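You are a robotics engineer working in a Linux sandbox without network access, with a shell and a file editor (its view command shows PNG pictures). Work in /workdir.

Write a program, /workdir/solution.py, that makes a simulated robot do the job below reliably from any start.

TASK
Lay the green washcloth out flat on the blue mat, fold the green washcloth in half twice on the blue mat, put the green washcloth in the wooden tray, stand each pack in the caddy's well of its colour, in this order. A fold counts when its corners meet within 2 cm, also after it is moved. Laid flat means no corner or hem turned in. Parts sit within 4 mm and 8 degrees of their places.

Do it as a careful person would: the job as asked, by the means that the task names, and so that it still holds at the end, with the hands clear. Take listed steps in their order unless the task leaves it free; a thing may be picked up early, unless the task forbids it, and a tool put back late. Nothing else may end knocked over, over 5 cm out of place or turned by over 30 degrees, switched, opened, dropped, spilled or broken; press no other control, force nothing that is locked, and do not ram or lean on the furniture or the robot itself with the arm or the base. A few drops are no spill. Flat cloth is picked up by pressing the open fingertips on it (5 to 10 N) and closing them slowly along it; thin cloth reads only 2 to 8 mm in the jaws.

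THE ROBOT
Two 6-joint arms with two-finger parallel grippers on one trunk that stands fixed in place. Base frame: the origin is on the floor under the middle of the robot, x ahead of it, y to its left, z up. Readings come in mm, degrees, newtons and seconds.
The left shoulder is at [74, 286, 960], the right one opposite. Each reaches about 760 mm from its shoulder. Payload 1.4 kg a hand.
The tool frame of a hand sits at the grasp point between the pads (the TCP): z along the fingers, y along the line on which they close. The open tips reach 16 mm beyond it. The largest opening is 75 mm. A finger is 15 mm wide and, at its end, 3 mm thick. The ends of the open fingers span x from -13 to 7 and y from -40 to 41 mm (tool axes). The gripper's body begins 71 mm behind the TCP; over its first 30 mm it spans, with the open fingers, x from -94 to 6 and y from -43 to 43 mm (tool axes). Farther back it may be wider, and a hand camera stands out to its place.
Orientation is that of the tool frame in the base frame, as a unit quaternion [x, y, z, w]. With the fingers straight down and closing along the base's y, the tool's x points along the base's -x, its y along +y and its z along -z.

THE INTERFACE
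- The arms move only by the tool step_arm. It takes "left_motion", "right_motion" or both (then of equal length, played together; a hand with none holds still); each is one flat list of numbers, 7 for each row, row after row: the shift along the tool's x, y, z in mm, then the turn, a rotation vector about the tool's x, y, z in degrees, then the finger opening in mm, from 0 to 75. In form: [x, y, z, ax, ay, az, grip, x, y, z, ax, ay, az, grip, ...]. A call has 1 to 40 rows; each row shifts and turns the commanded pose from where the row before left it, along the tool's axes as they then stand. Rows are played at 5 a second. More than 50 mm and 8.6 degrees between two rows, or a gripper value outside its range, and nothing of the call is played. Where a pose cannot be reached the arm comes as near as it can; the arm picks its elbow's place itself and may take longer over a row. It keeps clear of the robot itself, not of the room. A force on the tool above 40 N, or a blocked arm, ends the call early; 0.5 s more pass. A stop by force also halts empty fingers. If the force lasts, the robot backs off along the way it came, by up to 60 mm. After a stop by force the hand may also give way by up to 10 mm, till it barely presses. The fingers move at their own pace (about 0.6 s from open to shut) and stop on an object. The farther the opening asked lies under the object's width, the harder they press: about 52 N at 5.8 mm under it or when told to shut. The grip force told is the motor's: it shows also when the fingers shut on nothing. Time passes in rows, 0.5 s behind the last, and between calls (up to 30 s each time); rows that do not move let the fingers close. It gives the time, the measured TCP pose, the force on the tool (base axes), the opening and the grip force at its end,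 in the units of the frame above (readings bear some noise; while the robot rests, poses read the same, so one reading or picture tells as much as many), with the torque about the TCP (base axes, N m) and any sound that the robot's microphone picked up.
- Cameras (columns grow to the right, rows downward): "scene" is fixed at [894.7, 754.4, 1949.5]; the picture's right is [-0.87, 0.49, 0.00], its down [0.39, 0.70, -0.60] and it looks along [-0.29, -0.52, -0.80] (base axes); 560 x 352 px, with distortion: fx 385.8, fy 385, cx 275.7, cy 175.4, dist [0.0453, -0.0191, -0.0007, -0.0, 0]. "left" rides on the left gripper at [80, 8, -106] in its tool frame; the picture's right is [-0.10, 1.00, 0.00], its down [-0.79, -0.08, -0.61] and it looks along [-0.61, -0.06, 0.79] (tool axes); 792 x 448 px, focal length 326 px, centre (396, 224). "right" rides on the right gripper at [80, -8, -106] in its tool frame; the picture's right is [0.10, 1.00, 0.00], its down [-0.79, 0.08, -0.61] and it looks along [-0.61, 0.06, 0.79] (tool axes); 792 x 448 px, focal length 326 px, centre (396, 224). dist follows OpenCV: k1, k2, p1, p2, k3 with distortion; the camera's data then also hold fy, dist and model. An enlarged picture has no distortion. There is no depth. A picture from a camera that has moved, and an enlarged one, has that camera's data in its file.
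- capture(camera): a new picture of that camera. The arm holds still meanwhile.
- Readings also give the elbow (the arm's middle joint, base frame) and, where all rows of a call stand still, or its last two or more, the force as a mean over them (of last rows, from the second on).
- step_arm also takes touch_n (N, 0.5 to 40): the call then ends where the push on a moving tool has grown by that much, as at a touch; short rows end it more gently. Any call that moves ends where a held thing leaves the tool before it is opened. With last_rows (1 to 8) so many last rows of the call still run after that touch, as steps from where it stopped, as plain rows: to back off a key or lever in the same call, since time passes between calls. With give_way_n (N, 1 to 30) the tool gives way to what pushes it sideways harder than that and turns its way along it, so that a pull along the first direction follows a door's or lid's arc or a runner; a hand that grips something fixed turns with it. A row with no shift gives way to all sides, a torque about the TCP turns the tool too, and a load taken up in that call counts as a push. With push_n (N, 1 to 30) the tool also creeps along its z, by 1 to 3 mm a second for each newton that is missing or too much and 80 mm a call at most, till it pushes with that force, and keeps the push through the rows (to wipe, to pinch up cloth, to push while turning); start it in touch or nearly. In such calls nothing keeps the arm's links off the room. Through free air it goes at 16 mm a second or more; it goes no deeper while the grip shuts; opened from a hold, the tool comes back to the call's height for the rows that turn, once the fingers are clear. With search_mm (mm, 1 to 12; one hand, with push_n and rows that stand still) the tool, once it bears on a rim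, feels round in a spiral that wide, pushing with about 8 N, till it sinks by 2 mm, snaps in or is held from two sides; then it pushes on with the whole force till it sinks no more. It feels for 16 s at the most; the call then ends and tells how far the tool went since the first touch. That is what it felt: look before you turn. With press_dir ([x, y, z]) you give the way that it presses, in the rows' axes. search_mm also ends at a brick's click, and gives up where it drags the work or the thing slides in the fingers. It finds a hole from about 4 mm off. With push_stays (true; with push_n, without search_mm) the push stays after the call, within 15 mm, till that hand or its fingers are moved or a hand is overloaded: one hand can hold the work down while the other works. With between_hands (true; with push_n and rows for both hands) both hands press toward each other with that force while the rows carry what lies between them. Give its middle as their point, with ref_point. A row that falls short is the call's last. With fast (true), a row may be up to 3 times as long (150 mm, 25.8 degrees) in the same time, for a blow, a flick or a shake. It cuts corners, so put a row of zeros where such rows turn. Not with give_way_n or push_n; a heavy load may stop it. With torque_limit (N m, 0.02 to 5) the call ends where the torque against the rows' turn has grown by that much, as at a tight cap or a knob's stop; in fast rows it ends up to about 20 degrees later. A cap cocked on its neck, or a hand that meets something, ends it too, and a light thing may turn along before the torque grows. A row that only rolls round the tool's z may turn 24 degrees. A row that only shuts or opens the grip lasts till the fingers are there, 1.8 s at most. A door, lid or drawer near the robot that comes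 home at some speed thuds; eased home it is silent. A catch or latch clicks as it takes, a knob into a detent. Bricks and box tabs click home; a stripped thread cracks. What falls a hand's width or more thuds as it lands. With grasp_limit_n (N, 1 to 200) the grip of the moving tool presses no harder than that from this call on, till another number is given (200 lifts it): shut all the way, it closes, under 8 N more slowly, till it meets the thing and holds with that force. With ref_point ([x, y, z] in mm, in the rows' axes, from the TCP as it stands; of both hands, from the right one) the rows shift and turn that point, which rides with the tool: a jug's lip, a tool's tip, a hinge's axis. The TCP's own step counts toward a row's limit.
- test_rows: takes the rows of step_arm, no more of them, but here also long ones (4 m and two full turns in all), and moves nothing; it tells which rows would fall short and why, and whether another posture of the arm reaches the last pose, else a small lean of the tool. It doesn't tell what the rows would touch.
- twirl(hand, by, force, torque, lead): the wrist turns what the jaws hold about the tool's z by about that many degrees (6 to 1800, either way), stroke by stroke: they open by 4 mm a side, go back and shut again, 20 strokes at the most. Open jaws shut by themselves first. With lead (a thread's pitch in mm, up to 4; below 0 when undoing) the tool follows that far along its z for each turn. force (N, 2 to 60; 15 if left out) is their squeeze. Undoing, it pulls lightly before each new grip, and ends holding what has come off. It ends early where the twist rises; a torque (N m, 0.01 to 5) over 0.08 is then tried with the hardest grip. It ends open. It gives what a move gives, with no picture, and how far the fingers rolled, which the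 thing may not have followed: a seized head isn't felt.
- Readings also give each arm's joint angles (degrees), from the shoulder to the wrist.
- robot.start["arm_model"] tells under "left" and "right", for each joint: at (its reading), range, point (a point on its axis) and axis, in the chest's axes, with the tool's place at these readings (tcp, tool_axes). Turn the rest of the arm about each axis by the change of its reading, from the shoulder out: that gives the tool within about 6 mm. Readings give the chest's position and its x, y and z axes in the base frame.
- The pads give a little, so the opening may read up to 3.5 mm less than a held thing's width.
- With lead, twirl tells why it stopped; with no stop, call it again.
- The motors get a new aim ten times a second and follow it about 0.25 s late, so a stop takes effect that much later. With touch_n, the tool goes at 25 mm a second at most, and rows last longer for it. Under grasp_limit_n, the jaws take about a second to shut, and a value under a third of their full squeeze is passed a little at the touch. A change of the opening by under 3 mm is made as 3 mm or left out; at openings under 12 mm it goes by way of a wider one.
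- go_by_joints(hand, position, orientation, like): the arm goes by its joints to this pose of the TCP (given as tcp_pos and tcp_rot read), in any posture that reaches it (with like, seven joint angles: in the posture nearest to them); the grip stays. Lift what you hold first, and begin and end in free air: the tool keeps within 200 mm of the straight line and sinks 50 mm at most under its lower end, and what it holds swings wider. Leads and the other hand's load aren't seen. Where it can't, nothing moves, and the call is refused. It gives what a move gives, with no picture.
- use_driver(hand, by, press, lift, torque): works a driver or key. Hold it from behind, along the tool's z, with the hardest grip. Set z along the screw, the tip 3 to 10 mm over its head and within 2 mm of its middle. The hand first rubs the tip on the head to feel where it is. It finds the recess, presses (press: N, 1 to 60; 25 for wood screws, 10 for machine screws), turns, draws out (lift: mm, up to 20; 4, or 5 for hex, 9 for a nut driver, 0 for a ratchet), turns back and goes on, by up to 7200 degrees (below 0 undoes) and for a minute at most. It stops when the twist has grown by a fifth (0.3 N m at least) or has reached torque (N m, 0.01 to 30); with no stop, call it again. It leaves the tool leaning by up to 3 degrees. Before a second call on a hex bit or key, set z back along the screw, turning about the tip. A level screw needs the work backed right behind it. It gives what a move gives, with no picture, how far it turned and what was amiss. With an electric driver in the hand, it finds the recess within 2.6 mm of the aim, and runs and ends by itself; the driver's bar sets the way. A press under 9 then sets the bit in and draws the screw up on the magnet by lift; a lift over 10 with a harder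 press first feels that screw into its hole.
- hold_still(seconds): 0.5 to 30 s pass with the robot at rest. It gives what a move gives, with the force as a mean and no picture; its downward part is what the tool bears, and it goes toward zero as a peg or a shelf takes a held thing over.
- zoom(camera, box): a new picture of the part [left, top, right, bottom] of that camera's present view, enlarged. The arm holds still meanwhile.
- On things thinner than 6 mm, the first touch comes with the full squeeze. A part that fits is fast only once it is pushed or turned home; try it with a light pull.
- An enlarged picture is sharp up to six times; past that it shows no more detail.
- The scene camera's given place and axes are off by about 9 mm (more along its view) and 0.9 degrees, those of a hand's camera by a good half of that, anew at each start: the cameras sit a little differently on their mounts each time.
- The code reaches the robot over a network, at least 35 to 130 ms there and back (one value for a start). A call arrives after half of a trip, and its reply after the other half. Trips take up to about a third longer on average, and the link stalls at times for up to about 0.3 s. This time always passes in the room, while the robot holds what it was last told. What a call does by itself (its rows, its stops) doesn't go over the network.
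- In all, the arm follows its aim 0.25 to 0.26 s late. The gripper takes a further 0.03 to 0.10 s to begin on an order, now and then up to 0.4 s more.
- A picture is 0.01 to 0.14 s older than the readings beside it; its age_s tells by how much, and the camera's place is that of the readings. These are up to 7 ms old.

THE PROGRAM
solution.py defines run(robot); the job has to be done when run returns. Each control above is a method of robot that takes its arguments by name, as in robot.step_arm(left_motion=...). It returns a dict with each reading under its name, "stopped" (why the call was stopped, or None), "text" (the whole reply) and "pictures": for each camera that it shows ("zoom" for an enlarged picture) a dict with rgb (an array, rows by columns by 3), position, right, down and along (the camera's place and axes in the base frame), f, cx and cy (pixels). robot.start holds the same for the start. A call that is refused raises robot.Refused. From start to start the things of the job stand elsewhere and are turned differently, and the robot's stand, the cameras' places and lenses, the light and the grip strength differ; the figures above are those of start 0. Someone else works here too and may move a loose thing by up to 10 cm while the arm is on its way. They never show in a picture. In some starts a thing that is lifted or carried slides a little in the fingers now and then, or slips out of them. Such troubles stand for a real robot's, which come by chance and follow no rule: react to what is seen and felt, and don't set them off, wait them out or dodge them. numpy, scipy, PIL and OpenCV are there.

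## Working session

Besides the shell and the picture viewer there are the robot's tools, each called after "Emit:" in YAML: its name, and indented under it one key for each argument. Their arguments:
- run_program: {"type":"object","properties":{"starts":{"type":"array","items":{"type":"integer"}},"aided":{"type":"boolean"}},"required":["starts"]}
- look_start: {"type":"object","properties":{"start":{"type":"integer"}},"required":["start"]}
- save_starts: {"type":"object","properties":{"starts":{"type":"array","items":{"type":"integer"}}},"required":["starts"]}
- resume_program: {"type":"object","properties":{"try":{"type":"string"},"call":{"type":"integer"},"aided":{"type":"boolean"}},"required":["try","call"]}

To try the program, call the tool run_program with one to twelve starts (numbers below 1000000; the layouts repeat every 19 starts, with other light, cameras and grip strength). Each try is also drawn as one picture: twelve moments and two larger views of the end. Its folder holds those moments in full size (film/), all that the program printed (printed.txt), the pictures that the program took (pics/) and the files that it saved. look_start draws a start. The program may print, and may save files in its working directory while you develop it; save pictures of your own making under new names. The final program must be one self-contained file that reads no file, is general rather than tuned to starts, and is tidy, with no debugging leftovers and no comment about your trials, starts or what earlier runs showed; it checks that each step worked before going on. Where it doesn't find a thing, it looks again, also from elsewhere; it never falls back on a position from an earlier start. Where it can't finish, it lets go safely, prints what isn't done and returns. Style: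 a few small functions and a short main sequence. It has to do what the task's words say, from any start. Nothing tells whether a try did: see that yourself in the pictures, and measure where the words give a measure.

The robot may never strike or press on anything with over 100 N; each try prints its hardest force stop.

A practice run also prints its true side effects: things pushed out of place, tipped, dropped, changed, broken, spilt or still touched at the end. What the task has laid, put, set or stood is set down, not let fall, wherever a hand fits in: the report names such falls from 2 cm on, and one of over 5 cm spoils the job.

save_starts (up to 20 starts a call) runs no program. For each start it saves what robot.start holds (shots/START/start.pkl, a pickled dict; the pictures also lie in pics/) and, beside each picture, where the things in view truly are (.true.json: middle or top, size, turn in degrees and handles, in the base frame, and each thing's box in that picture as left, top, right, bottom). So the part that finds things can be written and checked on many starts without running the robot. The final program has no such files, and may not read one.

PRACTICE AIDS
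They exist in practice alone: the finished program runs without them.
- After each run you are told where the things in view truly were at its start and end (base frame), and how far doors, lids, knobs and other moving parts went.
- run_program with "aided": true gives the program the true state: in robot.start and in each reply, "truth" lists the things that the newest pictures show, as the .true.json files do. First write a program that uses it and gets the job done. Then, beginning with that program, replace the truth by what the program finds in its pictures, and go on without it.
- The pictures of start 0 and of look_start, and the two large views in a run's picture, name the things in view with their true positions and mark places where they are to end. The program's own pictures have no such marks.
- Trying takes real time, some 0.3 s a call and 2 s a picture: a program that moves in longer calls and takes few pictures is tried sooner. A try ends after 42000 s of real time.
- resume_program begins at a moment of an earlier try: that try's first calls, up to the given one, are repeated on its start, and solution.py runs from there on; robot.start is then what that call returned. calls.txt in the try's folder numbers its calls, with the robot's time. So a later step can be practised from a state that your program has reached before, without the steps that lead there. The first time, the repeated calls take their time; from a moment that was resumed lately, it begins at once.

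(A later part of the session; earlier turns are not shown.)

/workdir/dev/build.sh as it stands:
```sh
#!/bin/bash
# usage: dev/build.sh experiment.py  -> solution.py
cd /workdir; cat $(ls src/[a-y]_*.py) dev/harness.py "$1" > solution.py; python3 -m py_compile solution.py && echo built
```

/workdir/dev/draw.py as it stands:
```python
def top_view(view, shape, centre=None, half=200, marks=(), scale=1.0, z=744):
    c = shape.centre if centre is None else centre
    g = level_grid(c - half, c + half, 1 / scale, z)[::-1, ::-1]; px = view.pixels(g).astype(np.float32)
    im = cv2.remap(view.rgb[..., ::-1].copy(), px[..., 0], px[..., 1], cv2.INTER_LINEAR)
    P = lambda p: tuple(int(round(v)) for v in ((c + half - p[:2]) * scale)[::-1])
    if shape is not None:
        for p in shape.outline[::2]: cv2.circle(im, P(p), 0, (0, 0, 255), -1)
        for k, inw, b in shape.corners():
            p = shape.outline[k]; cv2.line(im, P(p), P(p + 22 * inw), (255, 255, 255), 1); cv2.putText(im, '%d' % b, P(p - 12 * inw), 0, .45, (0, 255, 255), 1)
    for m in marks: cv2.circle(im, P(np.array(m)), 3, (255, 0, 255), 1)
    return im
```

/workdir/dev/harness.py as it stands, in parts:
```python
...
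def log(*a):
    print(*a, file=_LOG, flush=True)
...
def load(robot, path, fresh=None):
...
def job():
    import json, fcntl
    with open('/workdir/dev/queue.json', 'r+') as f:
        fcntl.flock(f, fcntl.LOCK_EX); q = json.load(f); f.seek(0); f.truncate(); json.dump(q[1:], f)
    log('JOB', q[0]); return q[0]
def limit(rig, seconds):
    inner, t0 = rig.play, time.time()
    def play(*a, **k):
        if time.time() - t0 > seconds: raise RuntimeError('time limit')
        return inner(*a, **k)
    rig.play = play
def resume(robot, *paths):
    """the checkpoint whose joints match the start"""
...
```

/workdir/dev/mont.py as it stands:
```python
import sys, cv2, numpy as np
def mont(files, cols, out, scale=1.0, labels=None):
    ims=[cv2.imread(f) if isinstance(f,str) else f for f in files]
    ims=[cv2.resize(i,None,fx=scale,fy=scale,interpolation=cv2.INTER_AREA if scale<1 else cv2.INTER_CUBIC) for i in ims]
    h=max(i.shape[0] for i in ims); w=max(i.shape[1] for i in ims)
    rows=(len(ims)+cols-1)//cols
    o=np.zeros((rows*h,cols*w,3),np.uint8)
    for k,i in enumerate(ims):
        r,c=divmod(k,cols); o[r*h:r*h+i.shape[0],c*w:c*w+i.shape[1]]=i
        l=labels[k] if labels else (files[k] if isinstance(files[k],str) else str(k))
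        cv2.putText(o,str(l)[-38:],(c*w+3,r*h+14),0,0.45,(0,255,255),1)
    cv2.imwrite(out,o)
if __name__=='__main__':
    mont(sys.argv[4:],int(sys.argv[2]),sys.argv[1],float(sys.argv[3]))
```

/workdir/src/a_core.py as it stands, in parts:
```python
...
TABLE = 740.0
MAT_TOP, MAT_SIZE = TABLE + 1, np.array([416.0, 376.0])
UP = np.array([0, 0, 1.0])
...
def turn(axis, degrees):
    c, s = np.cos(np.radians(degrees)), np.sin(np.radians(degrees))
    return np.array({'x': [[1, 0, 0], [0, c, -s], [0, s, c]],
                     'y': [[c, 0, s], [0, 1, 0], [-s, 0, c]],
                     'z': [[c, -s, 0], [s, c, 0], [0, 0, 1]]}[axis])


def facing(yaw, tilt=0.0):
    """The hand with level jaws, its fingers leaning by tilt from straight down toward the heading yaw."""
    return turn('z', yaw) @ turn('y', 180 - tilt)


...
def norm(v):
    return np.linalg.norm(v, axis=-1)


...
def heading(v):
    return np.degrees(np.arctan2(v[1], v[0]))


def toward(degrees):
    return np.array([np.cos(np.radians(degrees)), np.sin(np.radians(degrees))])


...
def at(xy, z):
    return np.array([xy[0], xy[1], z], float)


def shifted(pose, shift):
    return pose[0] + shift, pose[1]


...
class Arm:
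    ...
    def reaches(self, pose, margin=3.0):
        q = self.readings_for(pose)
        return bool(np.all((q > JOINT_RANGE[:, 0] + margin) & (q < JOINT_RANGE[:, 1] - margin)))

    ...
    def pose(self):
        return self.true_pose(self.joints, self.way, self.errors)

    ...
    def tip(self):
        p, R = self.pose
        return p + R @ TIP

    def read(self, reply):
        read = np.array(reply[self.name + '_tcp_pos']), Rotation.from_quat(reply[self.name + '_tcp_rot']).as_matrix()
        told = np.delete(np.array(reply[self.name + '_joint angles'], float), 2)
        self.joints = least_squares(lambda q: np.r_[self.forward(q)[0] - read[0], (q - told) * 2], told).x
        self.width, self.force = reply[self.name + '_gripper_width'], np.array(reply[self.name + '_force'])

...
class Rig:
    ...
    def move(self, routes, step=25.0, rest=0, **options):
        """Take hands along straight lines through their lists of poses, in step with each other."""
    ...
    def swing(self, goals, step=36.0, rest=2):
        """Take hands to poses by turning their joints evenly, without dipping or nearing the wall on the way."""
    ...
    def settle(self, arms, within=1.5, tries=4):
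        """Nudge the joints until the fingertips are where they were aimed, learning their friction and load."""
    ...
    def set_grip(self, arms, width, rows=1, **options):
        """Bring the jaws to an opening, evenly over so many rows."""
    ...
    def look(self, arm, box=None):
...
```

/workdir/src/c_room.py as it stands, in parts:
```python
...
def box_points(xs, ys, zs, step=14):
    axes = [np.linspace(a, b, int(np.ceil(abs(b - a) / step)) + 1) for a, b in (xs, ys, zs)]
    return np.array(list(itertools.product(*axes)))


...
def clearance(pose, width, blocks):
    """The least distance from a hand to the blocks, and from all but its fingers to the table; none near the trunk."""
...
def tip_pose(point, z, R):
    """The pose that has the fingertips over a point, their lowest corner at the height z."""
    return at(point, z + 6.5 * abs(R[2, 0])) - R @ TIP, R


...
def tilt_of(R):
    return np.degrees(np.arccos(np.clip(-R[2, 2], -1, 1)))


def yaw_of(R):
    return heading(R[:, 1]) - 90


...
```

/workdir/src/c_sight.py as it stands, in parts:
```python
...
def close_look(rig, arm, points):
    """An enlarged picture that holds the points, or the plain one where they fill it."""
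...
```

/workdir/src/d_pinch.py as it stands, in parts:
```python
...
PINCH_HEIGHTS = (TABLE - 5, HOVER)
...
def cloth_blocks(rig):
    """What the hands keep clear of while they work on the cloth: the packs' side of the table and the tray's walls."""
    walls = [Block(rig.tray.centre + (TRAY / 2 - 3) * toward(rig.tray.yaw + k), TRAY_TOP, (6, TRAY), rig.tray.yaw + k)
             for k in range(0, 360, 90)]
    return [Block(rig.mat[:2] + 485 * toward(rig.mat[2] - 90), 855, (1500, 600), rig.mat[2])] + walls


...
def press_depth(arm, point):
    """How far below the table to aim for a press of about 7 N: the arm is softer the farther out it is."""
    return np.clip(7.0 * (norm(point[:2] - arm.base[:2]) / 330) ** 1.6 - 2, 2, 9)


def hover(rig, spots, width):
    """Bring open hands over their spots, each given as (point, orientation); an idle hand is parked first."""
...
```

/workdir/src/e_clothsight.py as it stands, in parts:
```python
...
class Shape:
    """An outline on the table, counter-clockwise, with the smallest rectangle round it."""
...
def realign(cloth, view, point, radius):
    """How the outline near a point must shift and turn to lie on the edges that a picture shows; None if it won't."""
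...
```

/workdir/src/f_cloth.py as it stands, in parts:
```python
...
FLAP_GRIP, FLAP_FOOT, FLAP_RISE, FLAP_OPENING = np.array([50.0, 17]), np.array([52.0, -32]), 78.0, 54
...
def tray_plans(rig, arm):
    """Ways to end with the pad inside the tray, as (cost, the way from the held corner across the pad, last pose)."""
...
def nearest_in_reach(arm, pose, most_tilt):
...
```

View /tmp/m.png

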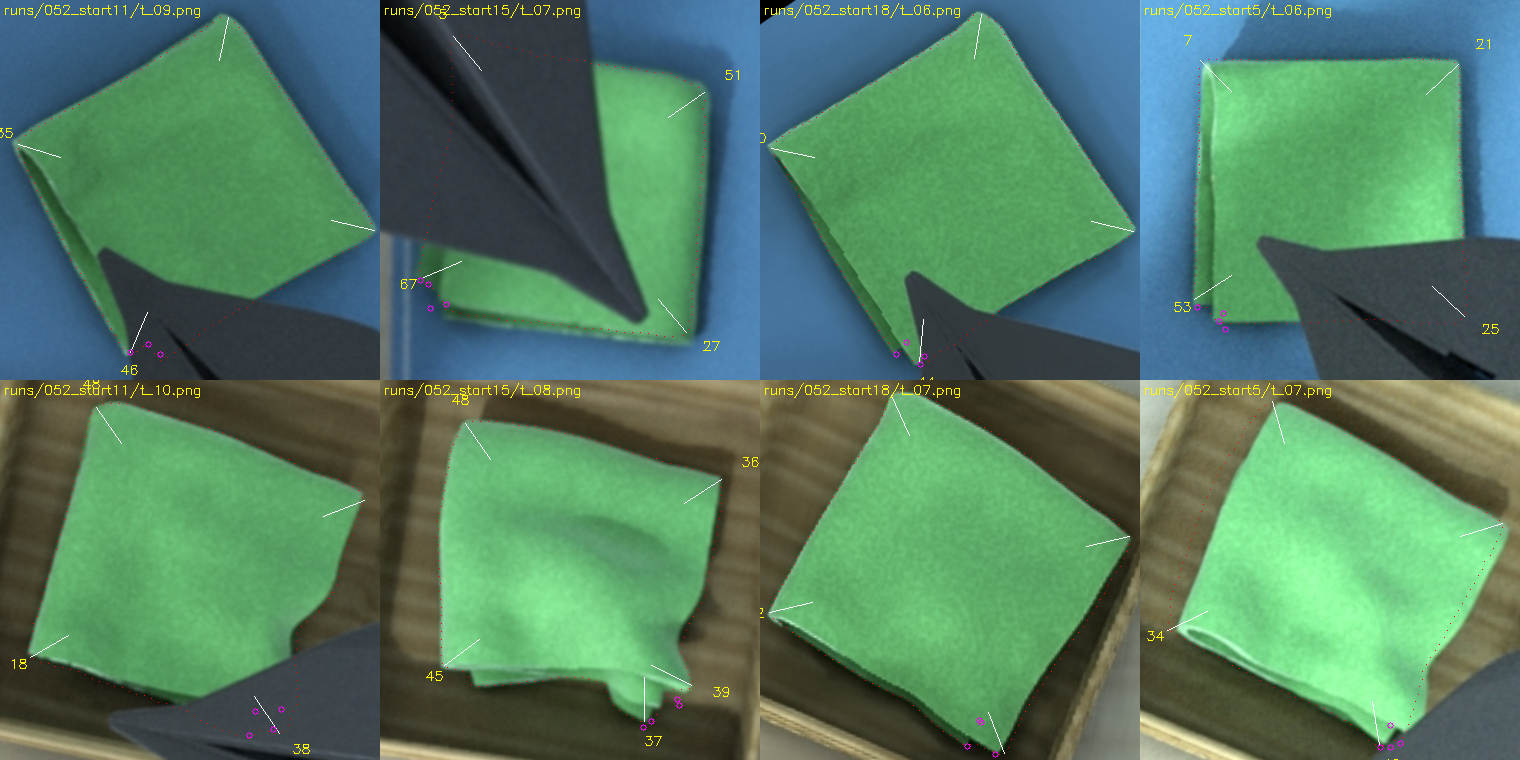

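```bash
cd /workdir
grep "CHECKPOINT into_tray" runs/052*/log.txt; cat > dev/e32.py <<'EOF'
def stack(rig,tag,yaw):
    rig.robot.capture(camera='scene'); t=rig.robot.truth['green washcloth']; C=np.array(t['own_corners'],float)
    rig.order=getattr(rig,'order',None) if getattr(rig,'order',None) is not None else np.argsort(C[:,2]); C=C[rig.order]
    P=(C[:,:2]-C[:,:2].mean(0))@turn('z',yaw)[:2,:2]
    log('ST',tag,' '.join('(%.0f,%.0f|%d)'%(*p,z) for p,z in zip(P,C[:,2])),'spread %.0f'%max(norm(a-b) for a in P for b in P),'mid z',t['centre'][2],'w',rig.left.width,'F',rig.reply['left_finger_force'] if hasattr(rig,'reply') else '')
def side(rig,name):
    cv2.imwrite(name+'.png',close_look(rig,rig.left,box_points((-90,90),(-90,90),(-90,10),200)+rig.left.tip).rgb[...,::-1])
def run(robot):
    j=job(); rig,more=resume(robot,'052_start*/ck_into_tray1.pkl','044_start*/ck_into_tray1.pkl'); limit(rig,500)
    pad=Shape.__new__(Shape); pad.__dict__.update(more['args'][0])
    arm,corner,inward=rig.left,pad.tip(pad.yaw+135),toward(pad.yaw-45); globals()['SQUEEZE_TILT']=j.get('tilt',33)
    _,across,last=min(tray_plans(rig,arm),key=lambda plan:plan[0]); point=corner+j.get('inset',22)*inward
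    grasps=[facing(pad.yaw-45,tilt) for tilt in sorted(range(0,40,3),key=lambda tilt:abs(tilt-tilt_of(last[1])))]
    R=[R for R in grasps for poses in [[tip_pose(point,z,R) for z in PINCH_HEIGHTS]] if all(arm.reaches(pose) and clearance(pose,72,cloth_blocks(rig))>9 for pose in poses)][0]
    S=lambda tag:stack(rig,tag,yaw_of(arm.pose[1]))
    hover(rig,{arm:(point,R)},72); point=point+realign(pad,rig.look(arm),corner,100)[:2]; S('before t%d'%tilt_of(R))
    rig.move({arm:[tip_pose(point,TABLE+28,R)]},20,rest=2); rig.settle([arm],2.0,1)
    rig.move({arm:[tip_pose(point,MAT_TOP-j.get('press',1)*press_depth(arm,point),R)]},7)
    rig.set_grip([arm],j['W'],12); S('closed'); side(rig,'a')
    rig.move({arm:[tip_pose(arm.tip,TABLE+j.get('ease',8),R)]},8)
    if j.get('N'): rig.set_grip([arm],0,rows=1,grasp_limit_n=j['N']); S('limited')
    lay=[nearest_in_reach(arm,shifted(last,at(across*out,up)),66) for out,up in ((130,165),(130,115),(50,35))]
    lift=[tip_pose(point+inward*out,TABLE+up,R) for out,up in ((0,50),(50,180))]
    rig.move({arm:lift},15); S('lifted'); side(rig,'b')
    if rig.robot.truth['green washcloth']['centre'][2]<800: print('lost'); return
    rig.swing({arm:lay[0]},20); rig.move({arm:lay[1:]+[last]},15,rest=1); S('laid z%d'%arm.tip[2]); side(rig,'c')
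    arm.grip=arm.width; rig.set_grip([arm],j.get('open',56),rows=j.get('rows',4),grasp_limit_n=200); S('opened')
    rig.move({arm:[shifted(arm.aim,UP*12-15*arm.aim[1][:,2]),shifted(arm.aim,UP*80-40*arm.aim[1][:,2])]},12); S('end'); side(rig,'d')
EOF
echo '[{"W":30},{"W":20},{"W":26,"N":4}]' > dev/queue.json; dev/build.sh dev/e32.py
```

```text
runs/052_start11/log.txt:CHECKPOINT into_tray1 194
runs/052_start15/log.txt:CHECKPOINT into_tray1 153
runs/052_start18/log.txt:CHECKPOINT into_tray1 138
runs/052_start5/log.txt:CHECKPOINT into_tray1 162
built
```

Emit:
resume_program:
  try: "runs/052_start15"
  call: 153
  aided: true

```text
start 15: the program ran to its end; ended at 322 s after 13 calls; force stops 0; side effects: none; picture: runs/053_start15/film.png
truly, at the start (base frame, mm): green washcloth middle [342.0, 305.0, 755.0], its own corners [[420.0, 310.0, 766.0], [415.0, 238.0, 744.0], [352.0, 184.0, 743.0], [230.0, 383.0, 744.0]], 46% lying open; blue mat top [428.0, -50.0, 741.0], turned -90.0 degrees; towel basket top [599.0, 305.0, 745.0], turned -98.0 degrees; baby shampoo bottle middle [353.0, -402.0, 795.0], turned 94.0 degrees; hair rinse bottle middle [426.0, -523.0, 790.0], turned -110.0 degrees; curl spray can middle [305.0, -529.0, 792.0], turned -43.0 degrees; hair butter jar middle [285.0, -424.0, 767.0], turned -76.0 degrees; scalp oil bottle middle [356.0, -527.0, 775.0], turned -2.0 degrees; hair foam bottle middle [263.0, -329.0, 782.0], turned 129.0 degrees; white hair wash caddy middle [488.0, -360.0, 755.0], turned -90.0 degrees
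truly, at the end (base frame, mm): green washcloth middle [389.0, 47.0, 753.0], its own corners [[337.0, 114.0, 753.0], [331.0, 116.0, 745.0], [325.0, 103.0, 761.0], [339.0, 119.0, 759.0]], 27% lying open; blue mat top [428.0, -50.0, 741.0], turned -90.0 degrees; towel basket top [599.0, 305.0, 745.0], turned -98.0 degrees; baby shampoo bottle middle [353.0, -402.0, 795.0], turned 94.0 degrees; hair rinse bottle middle [426.0, -523.0, 790.0], turned -110.0 degrees; curl spray can middle [305.0, -529.0, 792.0], turned -43.0 degrees; hair butter jar middle [285.0, -424.0, 767.0], turned -76.0 degrees; scalp oil bottle middle [356.0, -527.0, 775.0], turned -2.0 degrees; hair foam bottle middle [263.0, -329.0, 782.0], turned 129.0 degrees; white hair wash caddy middle [488.0, -360.0, 755.0], turned -90.0 degrees; wooden tray middle [599.0, 305.0, 760.0], turned -98.0 degrees
lost
```

Emit:
resume_program:
  try: "runs/052_start15"
  call: 153
  aided: true

```text
start 15: the program ran to its end; ended at 323 s after 13 calls; force stops 0; side effects: none; picture: runs/054_start15/film.png
truly, at the start (base frame, mm): green washcloth middle [342.0, 305.0, 755.0], its own corners [[420.0, 310.0, 766.0], [415.0, 238.0, 744.0], [352.0, 184.0, 743.0], [230.0, 383.0, 744.0]], 46% lying open; blue mat top [428.0, -50.0, 741.0], turned -90.0 degrees; towel basket top [599.0, 305.0, 745.0], turned -98.0 degrees; baby shampoo bottle middle [353.0, -402.0, 795.0], turned 94.0 degrees; hair rinse bottle middle [426.0, -523.0, 790.0], turned -110.0 degrees; curl spray can middle [305.0, -529.0, 792.0], turned -43.0 degrees; hair butter jar middle [285.0, -424.0, 767.0], turned -76.0 degrees; scalp oil bottle middle [356.0, -527.0, 775.0], turned -2.0 degrees; hair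 foam bottle middle [263.0, -329.0, 782.0], turned 129.0 degrees; white hair wash caddy middle [488.0, -360.0, 755.0], turned -90.0 degrees
truly, at the end (base frame, mm): green washcloth middle [386.0, 71.0, 754.0], its own corners [[350.0, 151.0, 748.0], [300.0, 129.0, 745.0], [341.0, 128.0, 769.0], [366.0, 148.0, 758.0]], 32% lying open; blue mat top [428.0, -50.0, 741.0], turned -90.0 degrees; towel basket top [599.0, 305.0, 745.0], turned -98.0 degrees; baby shampoo bottle middle [353.0, -402.0, 795.0], turned 94.0 degrees; hair rinse bottle middle [426.0, -523.0, 790.0], turned -110.0 degrees; curl spray can middle [305.0, -529.0, 792.0], turned -43.0 degrees; hair butter jar middle [285.0, -424.0, 767.0], turned -76.0 degrees; scalp oil bottle middle [356.0, -527.0, 775.0], turned -2.0 degrees; hair foam bottle middle [263.0, -329.0, 782.0], turned 129.0 degrees; white hair wash caddy middle [488.0, -360.0, 755.0], turned -90.0 degrees; wooden tray middle [599.0, 305.0, 760.0], turned -98.0 degrees
lost
```

Emit:
resume_program:
  try: "runs/052_start15"
  call: 153
  aided: true

```text
start 15: the program ran to its end; ended at 339 s after 25 calls; force stops 0; side effects: none; picture: runs/055_start15/film.png
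truly, at the start (base frame, mm): green washcloth middle [342.0, 305.0, 755.0], its own corners [[420.0, 310.0, 766.0], [415.0, 238.0, 744.0], [352.0, 184.0, 743.0], [230.0, 383.0, 744.0]], 46% lying open; blue mat top [428.0, -50.0, 741.0], turned -90.0 degrees; towel basket top [599.0, 305.0, 745.0], turned -98.0 degrees; baby shampoo bottle middle [353.0, -402.0, 795.0], turned 94.0 degrees; hair rinse bottle middle [426.0, -523.0, 790.0], turned -110.0 degrees; curl spray can middle [305.0, -529.0, 792.0], turned -43.0 degrees; hair butter jar middle [285.0, -424.0, 767.0], turned -76.0 degrees; scalp oil bottle middle [356.0, -527.0, 775.0], turned -2.0 degrees; hair foam bottle middle [263.0, -329.0, 782.0], turned 129.0 degrees; white hair wash caddy middle [488.0, -360.0, 755.0], turned -90.0 degrees
truly, at the end (base frame, mm): green washcloth middle [598.0, 305.0, 761.0], its own corners [[528.0, 263.0, 765.0], [526.0, 260.0, 750.0], [535.0, 250.0, 773.0], [525.0, 264.0, 772.0]], 25% lying open; blue mat top [428.0, -50.0, 741.0], turned -90.0 degrees; towel basket top [599.0, 305.0, 745.0], turned -98.0 degrees; baby shampoo bottle middle [353.0, -402.0, 795.0], turned 94.0 degrees; hair rinse bottle middle [426.0, -523.0, 790.0], turned -110.0 degrees; curl spray can middle [305.0, -529.0, 792.0], turned -43.0 degrees; hair butter jar middle [285.0, -424.0, 767.0], turned -76.0 degrees; scalp oil bottle middle [356.0, -527.0, 775.0], turned -2.0 degrees; hair foam bottle middle [263.0, -329.0, 782.0], turned 129.0 degrees; wooden tray middle [599.0, 305.0, 760.0], turned -98.0 degrees; white hair wash caddy middle [488.0, -360.0, 755.0], turned -90.0 degrees; yellow toddler t-shirt middle [447.0, 592.0, 760.0], its own corners (two of the hem, then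 the upper outer ends) [[402.0, 613.0, 741.0], [434.0, 609.0, 742.0], [385.0, 622.0, 743.0], [477.0, 538.0, 741.0]], the middle of its top edge [454.0, 661.0, 742.0], 28% lying open
```

```bash
cd /workdir; for r in runs/05[3-5]*; do grep "^JOB\|^ST" $r/log.txt; done; python3 dev/mont.py /tmp/m.png 4 0.5 runs/05[3-5]*/[a-d].png
```

```text
JOB {'W': 30}
ST before t33 (-5,-5|747) (2,5|754) (-0,9|762) (3,-8|764) spread 18 mid z 753.0 w 72.0 F 0.0
ST closed (-2,-4|756) (-0,4|764) (-0,9|769) (3,-9|766) spread 18 mid z 755.0 w 28.4 F 2.3
ST lifted (-4,0|745) (2,4|753) (-1,8|759) (3,-12|761) spread 21 mid z 753.0 w 28.3 F 0.0
JOB {'W': 20}
ST before t33 (-5,-5|747) (2,5|754) (-0,9|762) (3,-9|764) spread 18 mid z 753.0 w 72.0 F 0.1
ST closed (-3,-2|752) (0,-0|759) (0,5|765) (3,-3|763) spread 8 mid z 755.0 w 18.2 F 1.5
ST lifted (-16,-37|745) (-3,16|748) (9,27|758) (10,-5|769) spread 69 mid z 754.0 w 18.4 F 0.0
JOB {'W': 26, 'N': 4}
ST before t33 (-5,-5|747) (2,5|754) (-0,9|762) (3,-8|764) spread 18 mid z 753.0 w 72.0 F 0.1
ST closed (-4,-4|750) (0,5|761) (1,7|767) (3,-8|767) spread 16 mid z 755.0 w 24.3 F 1.1
ST limited (-4,-1|756) (-0,1|769) (1,4|776) (3,-4|776) spread 8 mid z 758.0 w 15.5 F 3.3
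ST lifted (-5,-1|924) (-1,1|936) (2,4|944) (4,-4|944) spread 9 mid z 892.0 w 15.5 F 3.0
ST laid z756 (-7,-1|760) (-0,0|773) (3,3|784) (4,-3|780) spread 11 mid z 762.0 w 12.1 F 4.4
ST opened (-2,2|750) (2,3|765) (-0,6|772) (0,-12|773) spread 18 mid z 761.0 w 55.6 F 0.1
ST end (-2,2|750) (2,3|765) (-0,6|772) (-0,-11|773) spread 17 mid z 761.0 w 55.6 F 0.0
```

View /tmp/m.png

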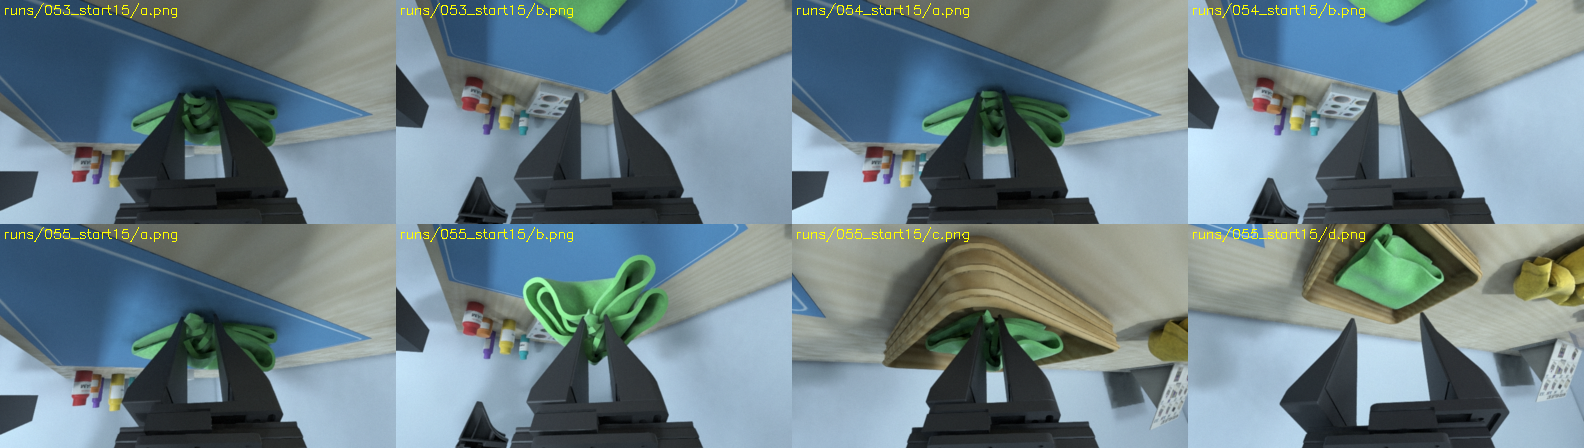

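```bash
cd /workdir && cat > dev/foldstat.py <<'EOF'
import re,sys,glob,numpy as np
rows=[]
for run in sorted(r for p in sys.argv[1:] for r in glob.glob('runs/'+p)):
    L=open(run+'/log.txt').read().split('\n'); one=two=tray=None
    for k,l in enumerate(L):
        m=re.match(r'    (fold_once|fold_again|into_tray) D',l)
        if not m or '-> False' in ''.join(x for x in L[k-3:k] if x.startswith(m[1])): continue
        C=np.array(re.findall(r'\((-?\d+),(-?\d+)\|(\d+)\)',l),float)
        if m[1]=='fold_once':
            left=np.argsort(-C[:,1]); l_,r_=left[:2],left[2:]; l_=l_[np.argsort(C[l_,2])]; r_=r_[np.argsort(C[r_,2])]
            t=C[l_].mean(0)-C[r_].mean(0); t=t[:2]/np.linalg.norm(t[:2]); A=np.array([[t[1],-t[0]],t])
            one=np.r_[A@(C[l_[1]]-C[l_[0]])[:2],A@(C[r_[1]]-C[r_[0]])[:2]]; two=tray=None
        sp=max(np.linalg.norm(a[:2]-b[:2]) for a in C for b in C)
        if m[1]=='fold_again' and one is not None: two=np.r_[(C[l_[1]]-C[l_[0]])[:2],(C[r_[1]]-C[r_[0]])[:2],(C[r_[0]]-C[l_[0]])[:2],sp]
        if m[1]=='into_tray': tray=sp,np.ptp(C[:,2])
    if two is not None:
        print('%-12s f1 L(%3.0f,%3.0f) R(%3.0f,%3.0f) | 2-1(%3.0f,%3.0f) 3-4(%3.0f,%3.0f) 4-1(%3.0f,%3.0f) sp %2.0f'%(run[5:],*one,*two),'| tray %.0f dz %.0f'%tray if tray else ''); rows.append(np.r_[one,two])
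R=np.array(rows); R=R[R[:,-1]<40]; print('mean',R.mean(0).round(1)); print('sd  ',R.std(0).round(1))
EOF
python3 dev/foldstat.py '04[0-4]*' '052*'
```

```text
040_start0   f1 L(  9, -1) R(  1,  9) | 2-1(  9,  2) 3-4(  6, 10) 4-1( -2,  4) sp 15 | tray 14 dz 26
040_start9   f1 L(  8, -6) R(  1,  9) | 2-1(  8, -2) 3-4(  4,  9) 4-1(  2,  4) sp 15 | tray 14 dz 31
042_start11  f1 L(  7, -1) R( -2, 11) | 2-1(  7,  1) 3-4(  5, 12) 4-1(  0, -1) sp 13 | tray 17 dz 29
042_start2   f1 L(  6, -1) R(  1, 13) | 2-1(  7,  1) 3-4(  4, 10) 4-1(  5,-11) sp 12 | tray 13 dz 31
042_start3   f1 L(  8,  1) R( -1, 11) | 2-1(  7,  3) 3-4( 58,145) 4-1(-50,-142) sp 156 
044_start1   f1 L(  7,  1) R( -1, 11) | 2-1(  9,  4) 3-4(  7, 13) 4-1(  2, -6) sp 15 | tray 22 dz 30
044_start11  f1 L(  9, -3) R(  2, 15) | 2-1(  8,  1) 3-4( 10, 11) 4-1( -1,  2) sp 16 | tray 18 dz 15
044_start13  f1 L(  7,  2) R( -1, 14) | 2-1(  9,  4) 3-4( -1,  4) 4-1(  2, -8) sp 14 | tray 29 dz 21
044_start4   f1 L(  3,  1) R( -5, 15) | 2-1(  1,  3) 3-4( -4,  6) 4-1(  4,  2) sp  8 | tray 10 dz 19
052_start11  f1 L(  7,  0) R(  1, 12) | 2-1(  7,  3) 3-4(  8, 13) 4-1(  0,  0) sp 15 | tray 20 dz 15
052_start15  f1 L( 12, -3) R( -2, 14) | 2-1( 12,  2) 3-4( 10, 14) 4-1(  3, -8) sp 17 | tray 22 dz 29
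052_start18  f1 L(  9,  1) R(  4, 14) | 2-1( 11,  5) 3-4(  9,  9) 4-1( -2,  3) sp 14 | tray 19 dz 12
052_start5   f1 L(  7, -1) R(  3,  9) | 2-1(  8,  0) 3-4(  7, 10) 4-1(  4,  3) sp 17 | tray 12 dz 24
mean [ 7.6 -0.8  0.2 12.2  8.   2.   5.4 10.1  1.4 -1.3 14.2]
sd   [2.2 2.  2.3 2.3 2.6 1.9 4.1 2.8 2.3 5.2 2.4]
```

```bash
cd /workdir && for r in 040_start0 040_start9 042_start11 042_start2 044_start1 044_start11 044_start13 044_start4 052_start11 052_start15 052_start18 052_start5; do python3 - $r <<'EOF'
import sys,re
L=open('runs/'+sys.argv[1]+'/log.txt').read().split('\n')
k=max(i for i,l in enumerate(L) if l.startswith('fold_again') and 'True' in l)
j=max(i for i in range(k) if L[i].startswith('CHECKPOINT fold_again'))
S=L[j:k]; p=[l for l in S if l.startswith('pinch')][0]; re_=[l.split('->')[1] for l in S if l.startswith('realign')]
w=[re.search(r' w([\d.]+)',l)[1] for l in S if 'step_arm' in l and ' w' in l]
print(sys.argv[1],re.search(r'\{(.*?)\}',p)[1],*re_,'w',w[-5],'|',L[k+3][15:] if 'fold_again' in L[k+3] else L[k+2][15:] if '    fold' in L[k+2] else [x for x in L[k:k+6] if x.startswith('    fold')][0][15:])
EOF
done
```

```text
040_start0 right:([528.8, -193.4] R(23,3))  [-0.9, -2.2, 0.4]  [-0.4, -9.0, 0.8] w 6.1 | D(6,-3|750) C(-3,-5|744) B(-5,-1|764) A(1,9|758)
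040_start9 right:([517.6, -230.1] R(22,0))  [1.5, 0.0, 0.1]  [1.3, -9.2, 0.9] w 6.6 | D(4,-6|750) C(-4,-4|745) B(-2,0|763) A(2,9|758)
042_start11 left:([302.1, -154.8] R(0,9))  [-0.7, -2.6, 0.9]  [-4.4, -12.7, -0.1] w 5.9 | D(4,-2|750) C(-3,-3|744) B(-3,-4|767) A(2,8|763)
042_start2 left:([426.5, -83.3] R(-1,15))  [-2.0, -3.1, 1.4]  [-1.5, -8.1, -0.6] w 8.6 | D(2,4|750) C(-5,3|745) B(-0,-8|768) A(4,2|766)
044_start1 left:([359.1, -120.9] R(-4,19))  [-0.7, -2.6, 0.6]  [-0.4, -9.2, -1.2] w 5.2 | D(4,3|750) C(-5,-1|744) B(-3,-7|764) A(4,6|761)
044_start11 right:([447.7, -203.0] R(25,7))  [2.0, -2.6, 0.1]  [0.0, -6.8, 1.4] w 7.3 | D(4,-3|751) C(-4,-4|744) B(-5,-2|764) A(5,9|758)
044_start13 left:([374.9, -96.4] R(-5,14))  [3.3, -3.7, 1.5]  [-2.8, -13.1, 0.7] w 6.2 | D(6,6|750) C(-3,2|744) B(-1,-6|766) A(-2,-2|761)
044_start4 left:([394.1, -106.6] R(0,28))  [0.7, -4.4, 2.5]  [-1.8, -15.8, 1.2] w 6.7 | D(-1,-3|744) C(3,-1|762) B(-1,5|756) A(-0,-0|749)
052_start11 right:([462.0, -203.5] R(29,7))  [0.0, -2.8, 0.1]  [1.8, -10.1, 1.8] w 6.1 | D(3,-1|750) C(-4,-4|744) B(-4,-4|768) A(4,9|763)
052_start15 left:([367.0, -125.5] R(-6,25))  [1.1, -3.1, 3.2]  [-2.4, -11.8, 0.9] w 6.5 | D(5,2|754) C(-7,-0|747) B(-4,-8|764) A(6,6|762)
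052_start18 right:([445.6, -205.1] R(27,7))  [2.8, 0.7, 0.0]  [0.4, -2.4, 0.9] w 6.8 | D(7,-0|749) C(-4,-5|744) B(-6,-2|763) A(3,7|758)
052_start5 left:([370.5, -89.5] R(0,14))  [-0.9, -3.7, 0.5]  [-0.4, -12.2, -1.9] w 6.5 | D(2,-4|750) C(-6,-4|744) B(-2,-1|763) A(5,9|759)
```

```bash
cd /workdir && cat > dev/flapstat.py <<'EOF'
exec(open('/workdir/dev/lib.py').read())
import re
for run in sorted(r for p in sys.argv[1:] for r in glob.glob('runs/'+p)):
    L=open(run+'/log.txt').read().split('\n'); ks=[i for i,l in enumerate(L) if l.startswith('fold_again') and 'True' in l]
    if not ks: continue
    k=ks[-1]; j=max(i for i in range(k) if L[i].startswith('CHECKPOINT fold_again')); n=int([l for l in L[:j] if l.startswith('SEE')][-1].split()[1])
    d,C0=pickle.load(open(run+'/sh_%02d.pkl'%n,'rb')); s=Shape.__new__(Shape); s.__dict__.update(d)
    S=L[j:k]; hand=[l for l in S if l.startswith('pinch')][0].split('{')[1][:1]; fits=[eval(l.split('->')[1]) for l in S if l.startswith('realign')]
    C1=np.array(eval(re.search(r'\[\[.*?\]\]',[l for l in L[k:] if l.startswith('TRUE')][0])[0]),float); o=np.argsort(C1[:,2])
    right,left=s.tip(s.yaw-135),s.tip(s.yaw+135); A=turn('z',heading(left-right)-90)[:2,:2]
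    f=lambda v:'(%3.0f,%3.0f)'%tuple(v@A); fit=np.array((fits[-1] or [0,0])[:2]); goal=left+A@FLAP_FOOT+fit
    print(run[5:].ljust(11),hand,'seenL-L1',f(left-C0[o[0]]),'seenR-L4',f(right-C0[o[3]]),'fit1',f(np.array(fits[0][:2])),'drag',f(C1[o[0],:2]-C0[o[0]]),'fit2',f(fit),'goal-L1',f(goal-C1[o[0],:2]),'L4-goal',f(C1[o[3],:2]-goal),'L3-goal',f(C1[o[2],:2]-goal),'4-1',f(C1[o[3],:2]-C1[o[0],:2]))
EOF
python3 dev/flapstat.py '04[0-4]*' '052*'
```

```text
Traceback (most recent call last):
  File "/workdir/dev/flapstat.py", line 7, in <module>
    d,C0=pickle.load(open(run+'/sh_%02d.pkl'%n,'rb')); s=Shape.__new__(Shape); s.__dict__.update(d)
                     ~~~~^^^^^^^^^^^^^^^^^^^^^^^^^^^
FileNotFoundError: [Errno 2] No such file or directory: 'runs/040_start0/sh_05.pkl'
```

```bash
cd /workdir && python3 dev/flapstat.py '04[2-4]*' '052*'
```

```text
042_start11 l seenL-L1 (  2, -1) seenR-L4 (  3,  5) fit1 ( -1, -3) drag ( -4,-14) fit2 ( -4,-13) goal-L1 ( 53,-32) L4-goal (-53, 31) L3-goal (-48, 43) 4-1 ( -0, -1)
042_start2  l seenL-L1 (  2, -3) seenR-L4 (  4,  4) fit1 ( -2, -3) drag ( -3, -8) fit2 ( -1, -8) goal-L1 ( 56,-35) L4-goal (-51, 24) L3-goal (-47, 34) 4-1 (  5,-11)
042_start3  l seenL-L1 (  2, -2) seenR-L4 (  5, -6) fit1 ( -1, -3) drag ( -0, -8) fit2 ( -1,-12) goal-L1 ( 53,-38) L4-goal (-45, 41) L3-goal (-46, 41) 4-1 (  8,  3)
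044_start1  l seenL-L1 (  1, -2) seenR-L4 (  1,  6) fit1 ( -1, -3) drag (  3, -2) fit2 (  0, -9) goal-L1 ( 51,-41) L4-goal (-49, 35) L3-goal (-42, 48) 4-1 (  1, -6)
044_start11 r seenL-L1 (  4,  1) seenR-L4 (  3,  5) fit1 (  1, -3) drag ( -2,-12) fit2 ( -3, -6) goal-L1 ( 55,-25) L4-goal (-56, 27) L3-goal (-46, 38) 4-1 ( -1,  3)
044_start13 l seenL-L1 (  3,  0) seenR-L4 (  3,  5) fit1 (  4, -3) drag ( -5,-14) fit2 ( -2,-13) goal-L1 ( 58,-31) L4-goal (-57, 23) L3-goal (-58, 27) 4-1 (  2, -8)
044_start4  l seenL-L1 (  1, -1) seenR-L4 (  1,  3) fit1 (  1, -4) drag (-11,-21) fit2 ( -2,-16) goal-L1 ( 63,-28) L4-goal (-59, 30) L3-goal (-62, 36) 4-1 (  4,  2)
052_start11 r seenL-L1 (  5,  1) seenR-L4 (  3,  7) fit1 ( -1, -2) drag ( -1,-10) fit2 ( -3,-10) goal-L1 ( 54,-30) L4-goal (-54, 30) L3-goal (-46, 43) 4-1 (  0,  0)
052_start15 l seenL-L1 (  4, -2) seenR-L4 (  3,  3) fit1 (  1, -3) drag ( -9, -8) fit2 ( -1,-12) goal-L1 ( 64,-38) L4-goal (-61, 31) L3-goal (-51, 45) 4-1 (  3, -8)
052_start18 r seenL-L1 (  1, -2) seenR-L4 ( -1,  5) fit1 (  3, -1) drag ( -7,-13) fit2 ( -1, -2) goal-L1 ( 58,-24) L4-goal (-61, 27) L3-goal (-51, 36) 4-1 ( -3,  4)
052_start5  l seenL-L1 (  4,  1) seenR-L4 (  2,  6) fit1 ( -1, -4) drag ( -6,-14) fit2 ( -0,-12) goal-L1 ( 62,-29) L4-goal (-57, 32) L3-goal (-50, 43) 4-1 (  4,  3)
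```

```bash
cd /workdir && python3 - <<'EOF'
import re,glob,subprocess
fs=[]
for r in '042_start2 044_start13 044_start1 052_start15 044_start4 052_start5 052_start11 052_start18 042_start11'.split():
    L=open('runs/'+r+'/log.txt').read().split('\n')
    k=max(i for i,l in enumerate(L) if l.startswith('fold_again') and 'True' in l)
    caps=[l for l in L[:k] if re.match(r'  #\d+ .*(capture|zoom)',l)]
    pics=[f for f in sorted(glob.glob('runs/'+r+'/pics/*.png')) if '000_' not in f]
    fs.append(pics[len(caps)-1])
subprocess.run(['python3','dev/mont.py','/tmp/m.png','3','0.64']+fs)
EOF
```

```text
(no output)
```

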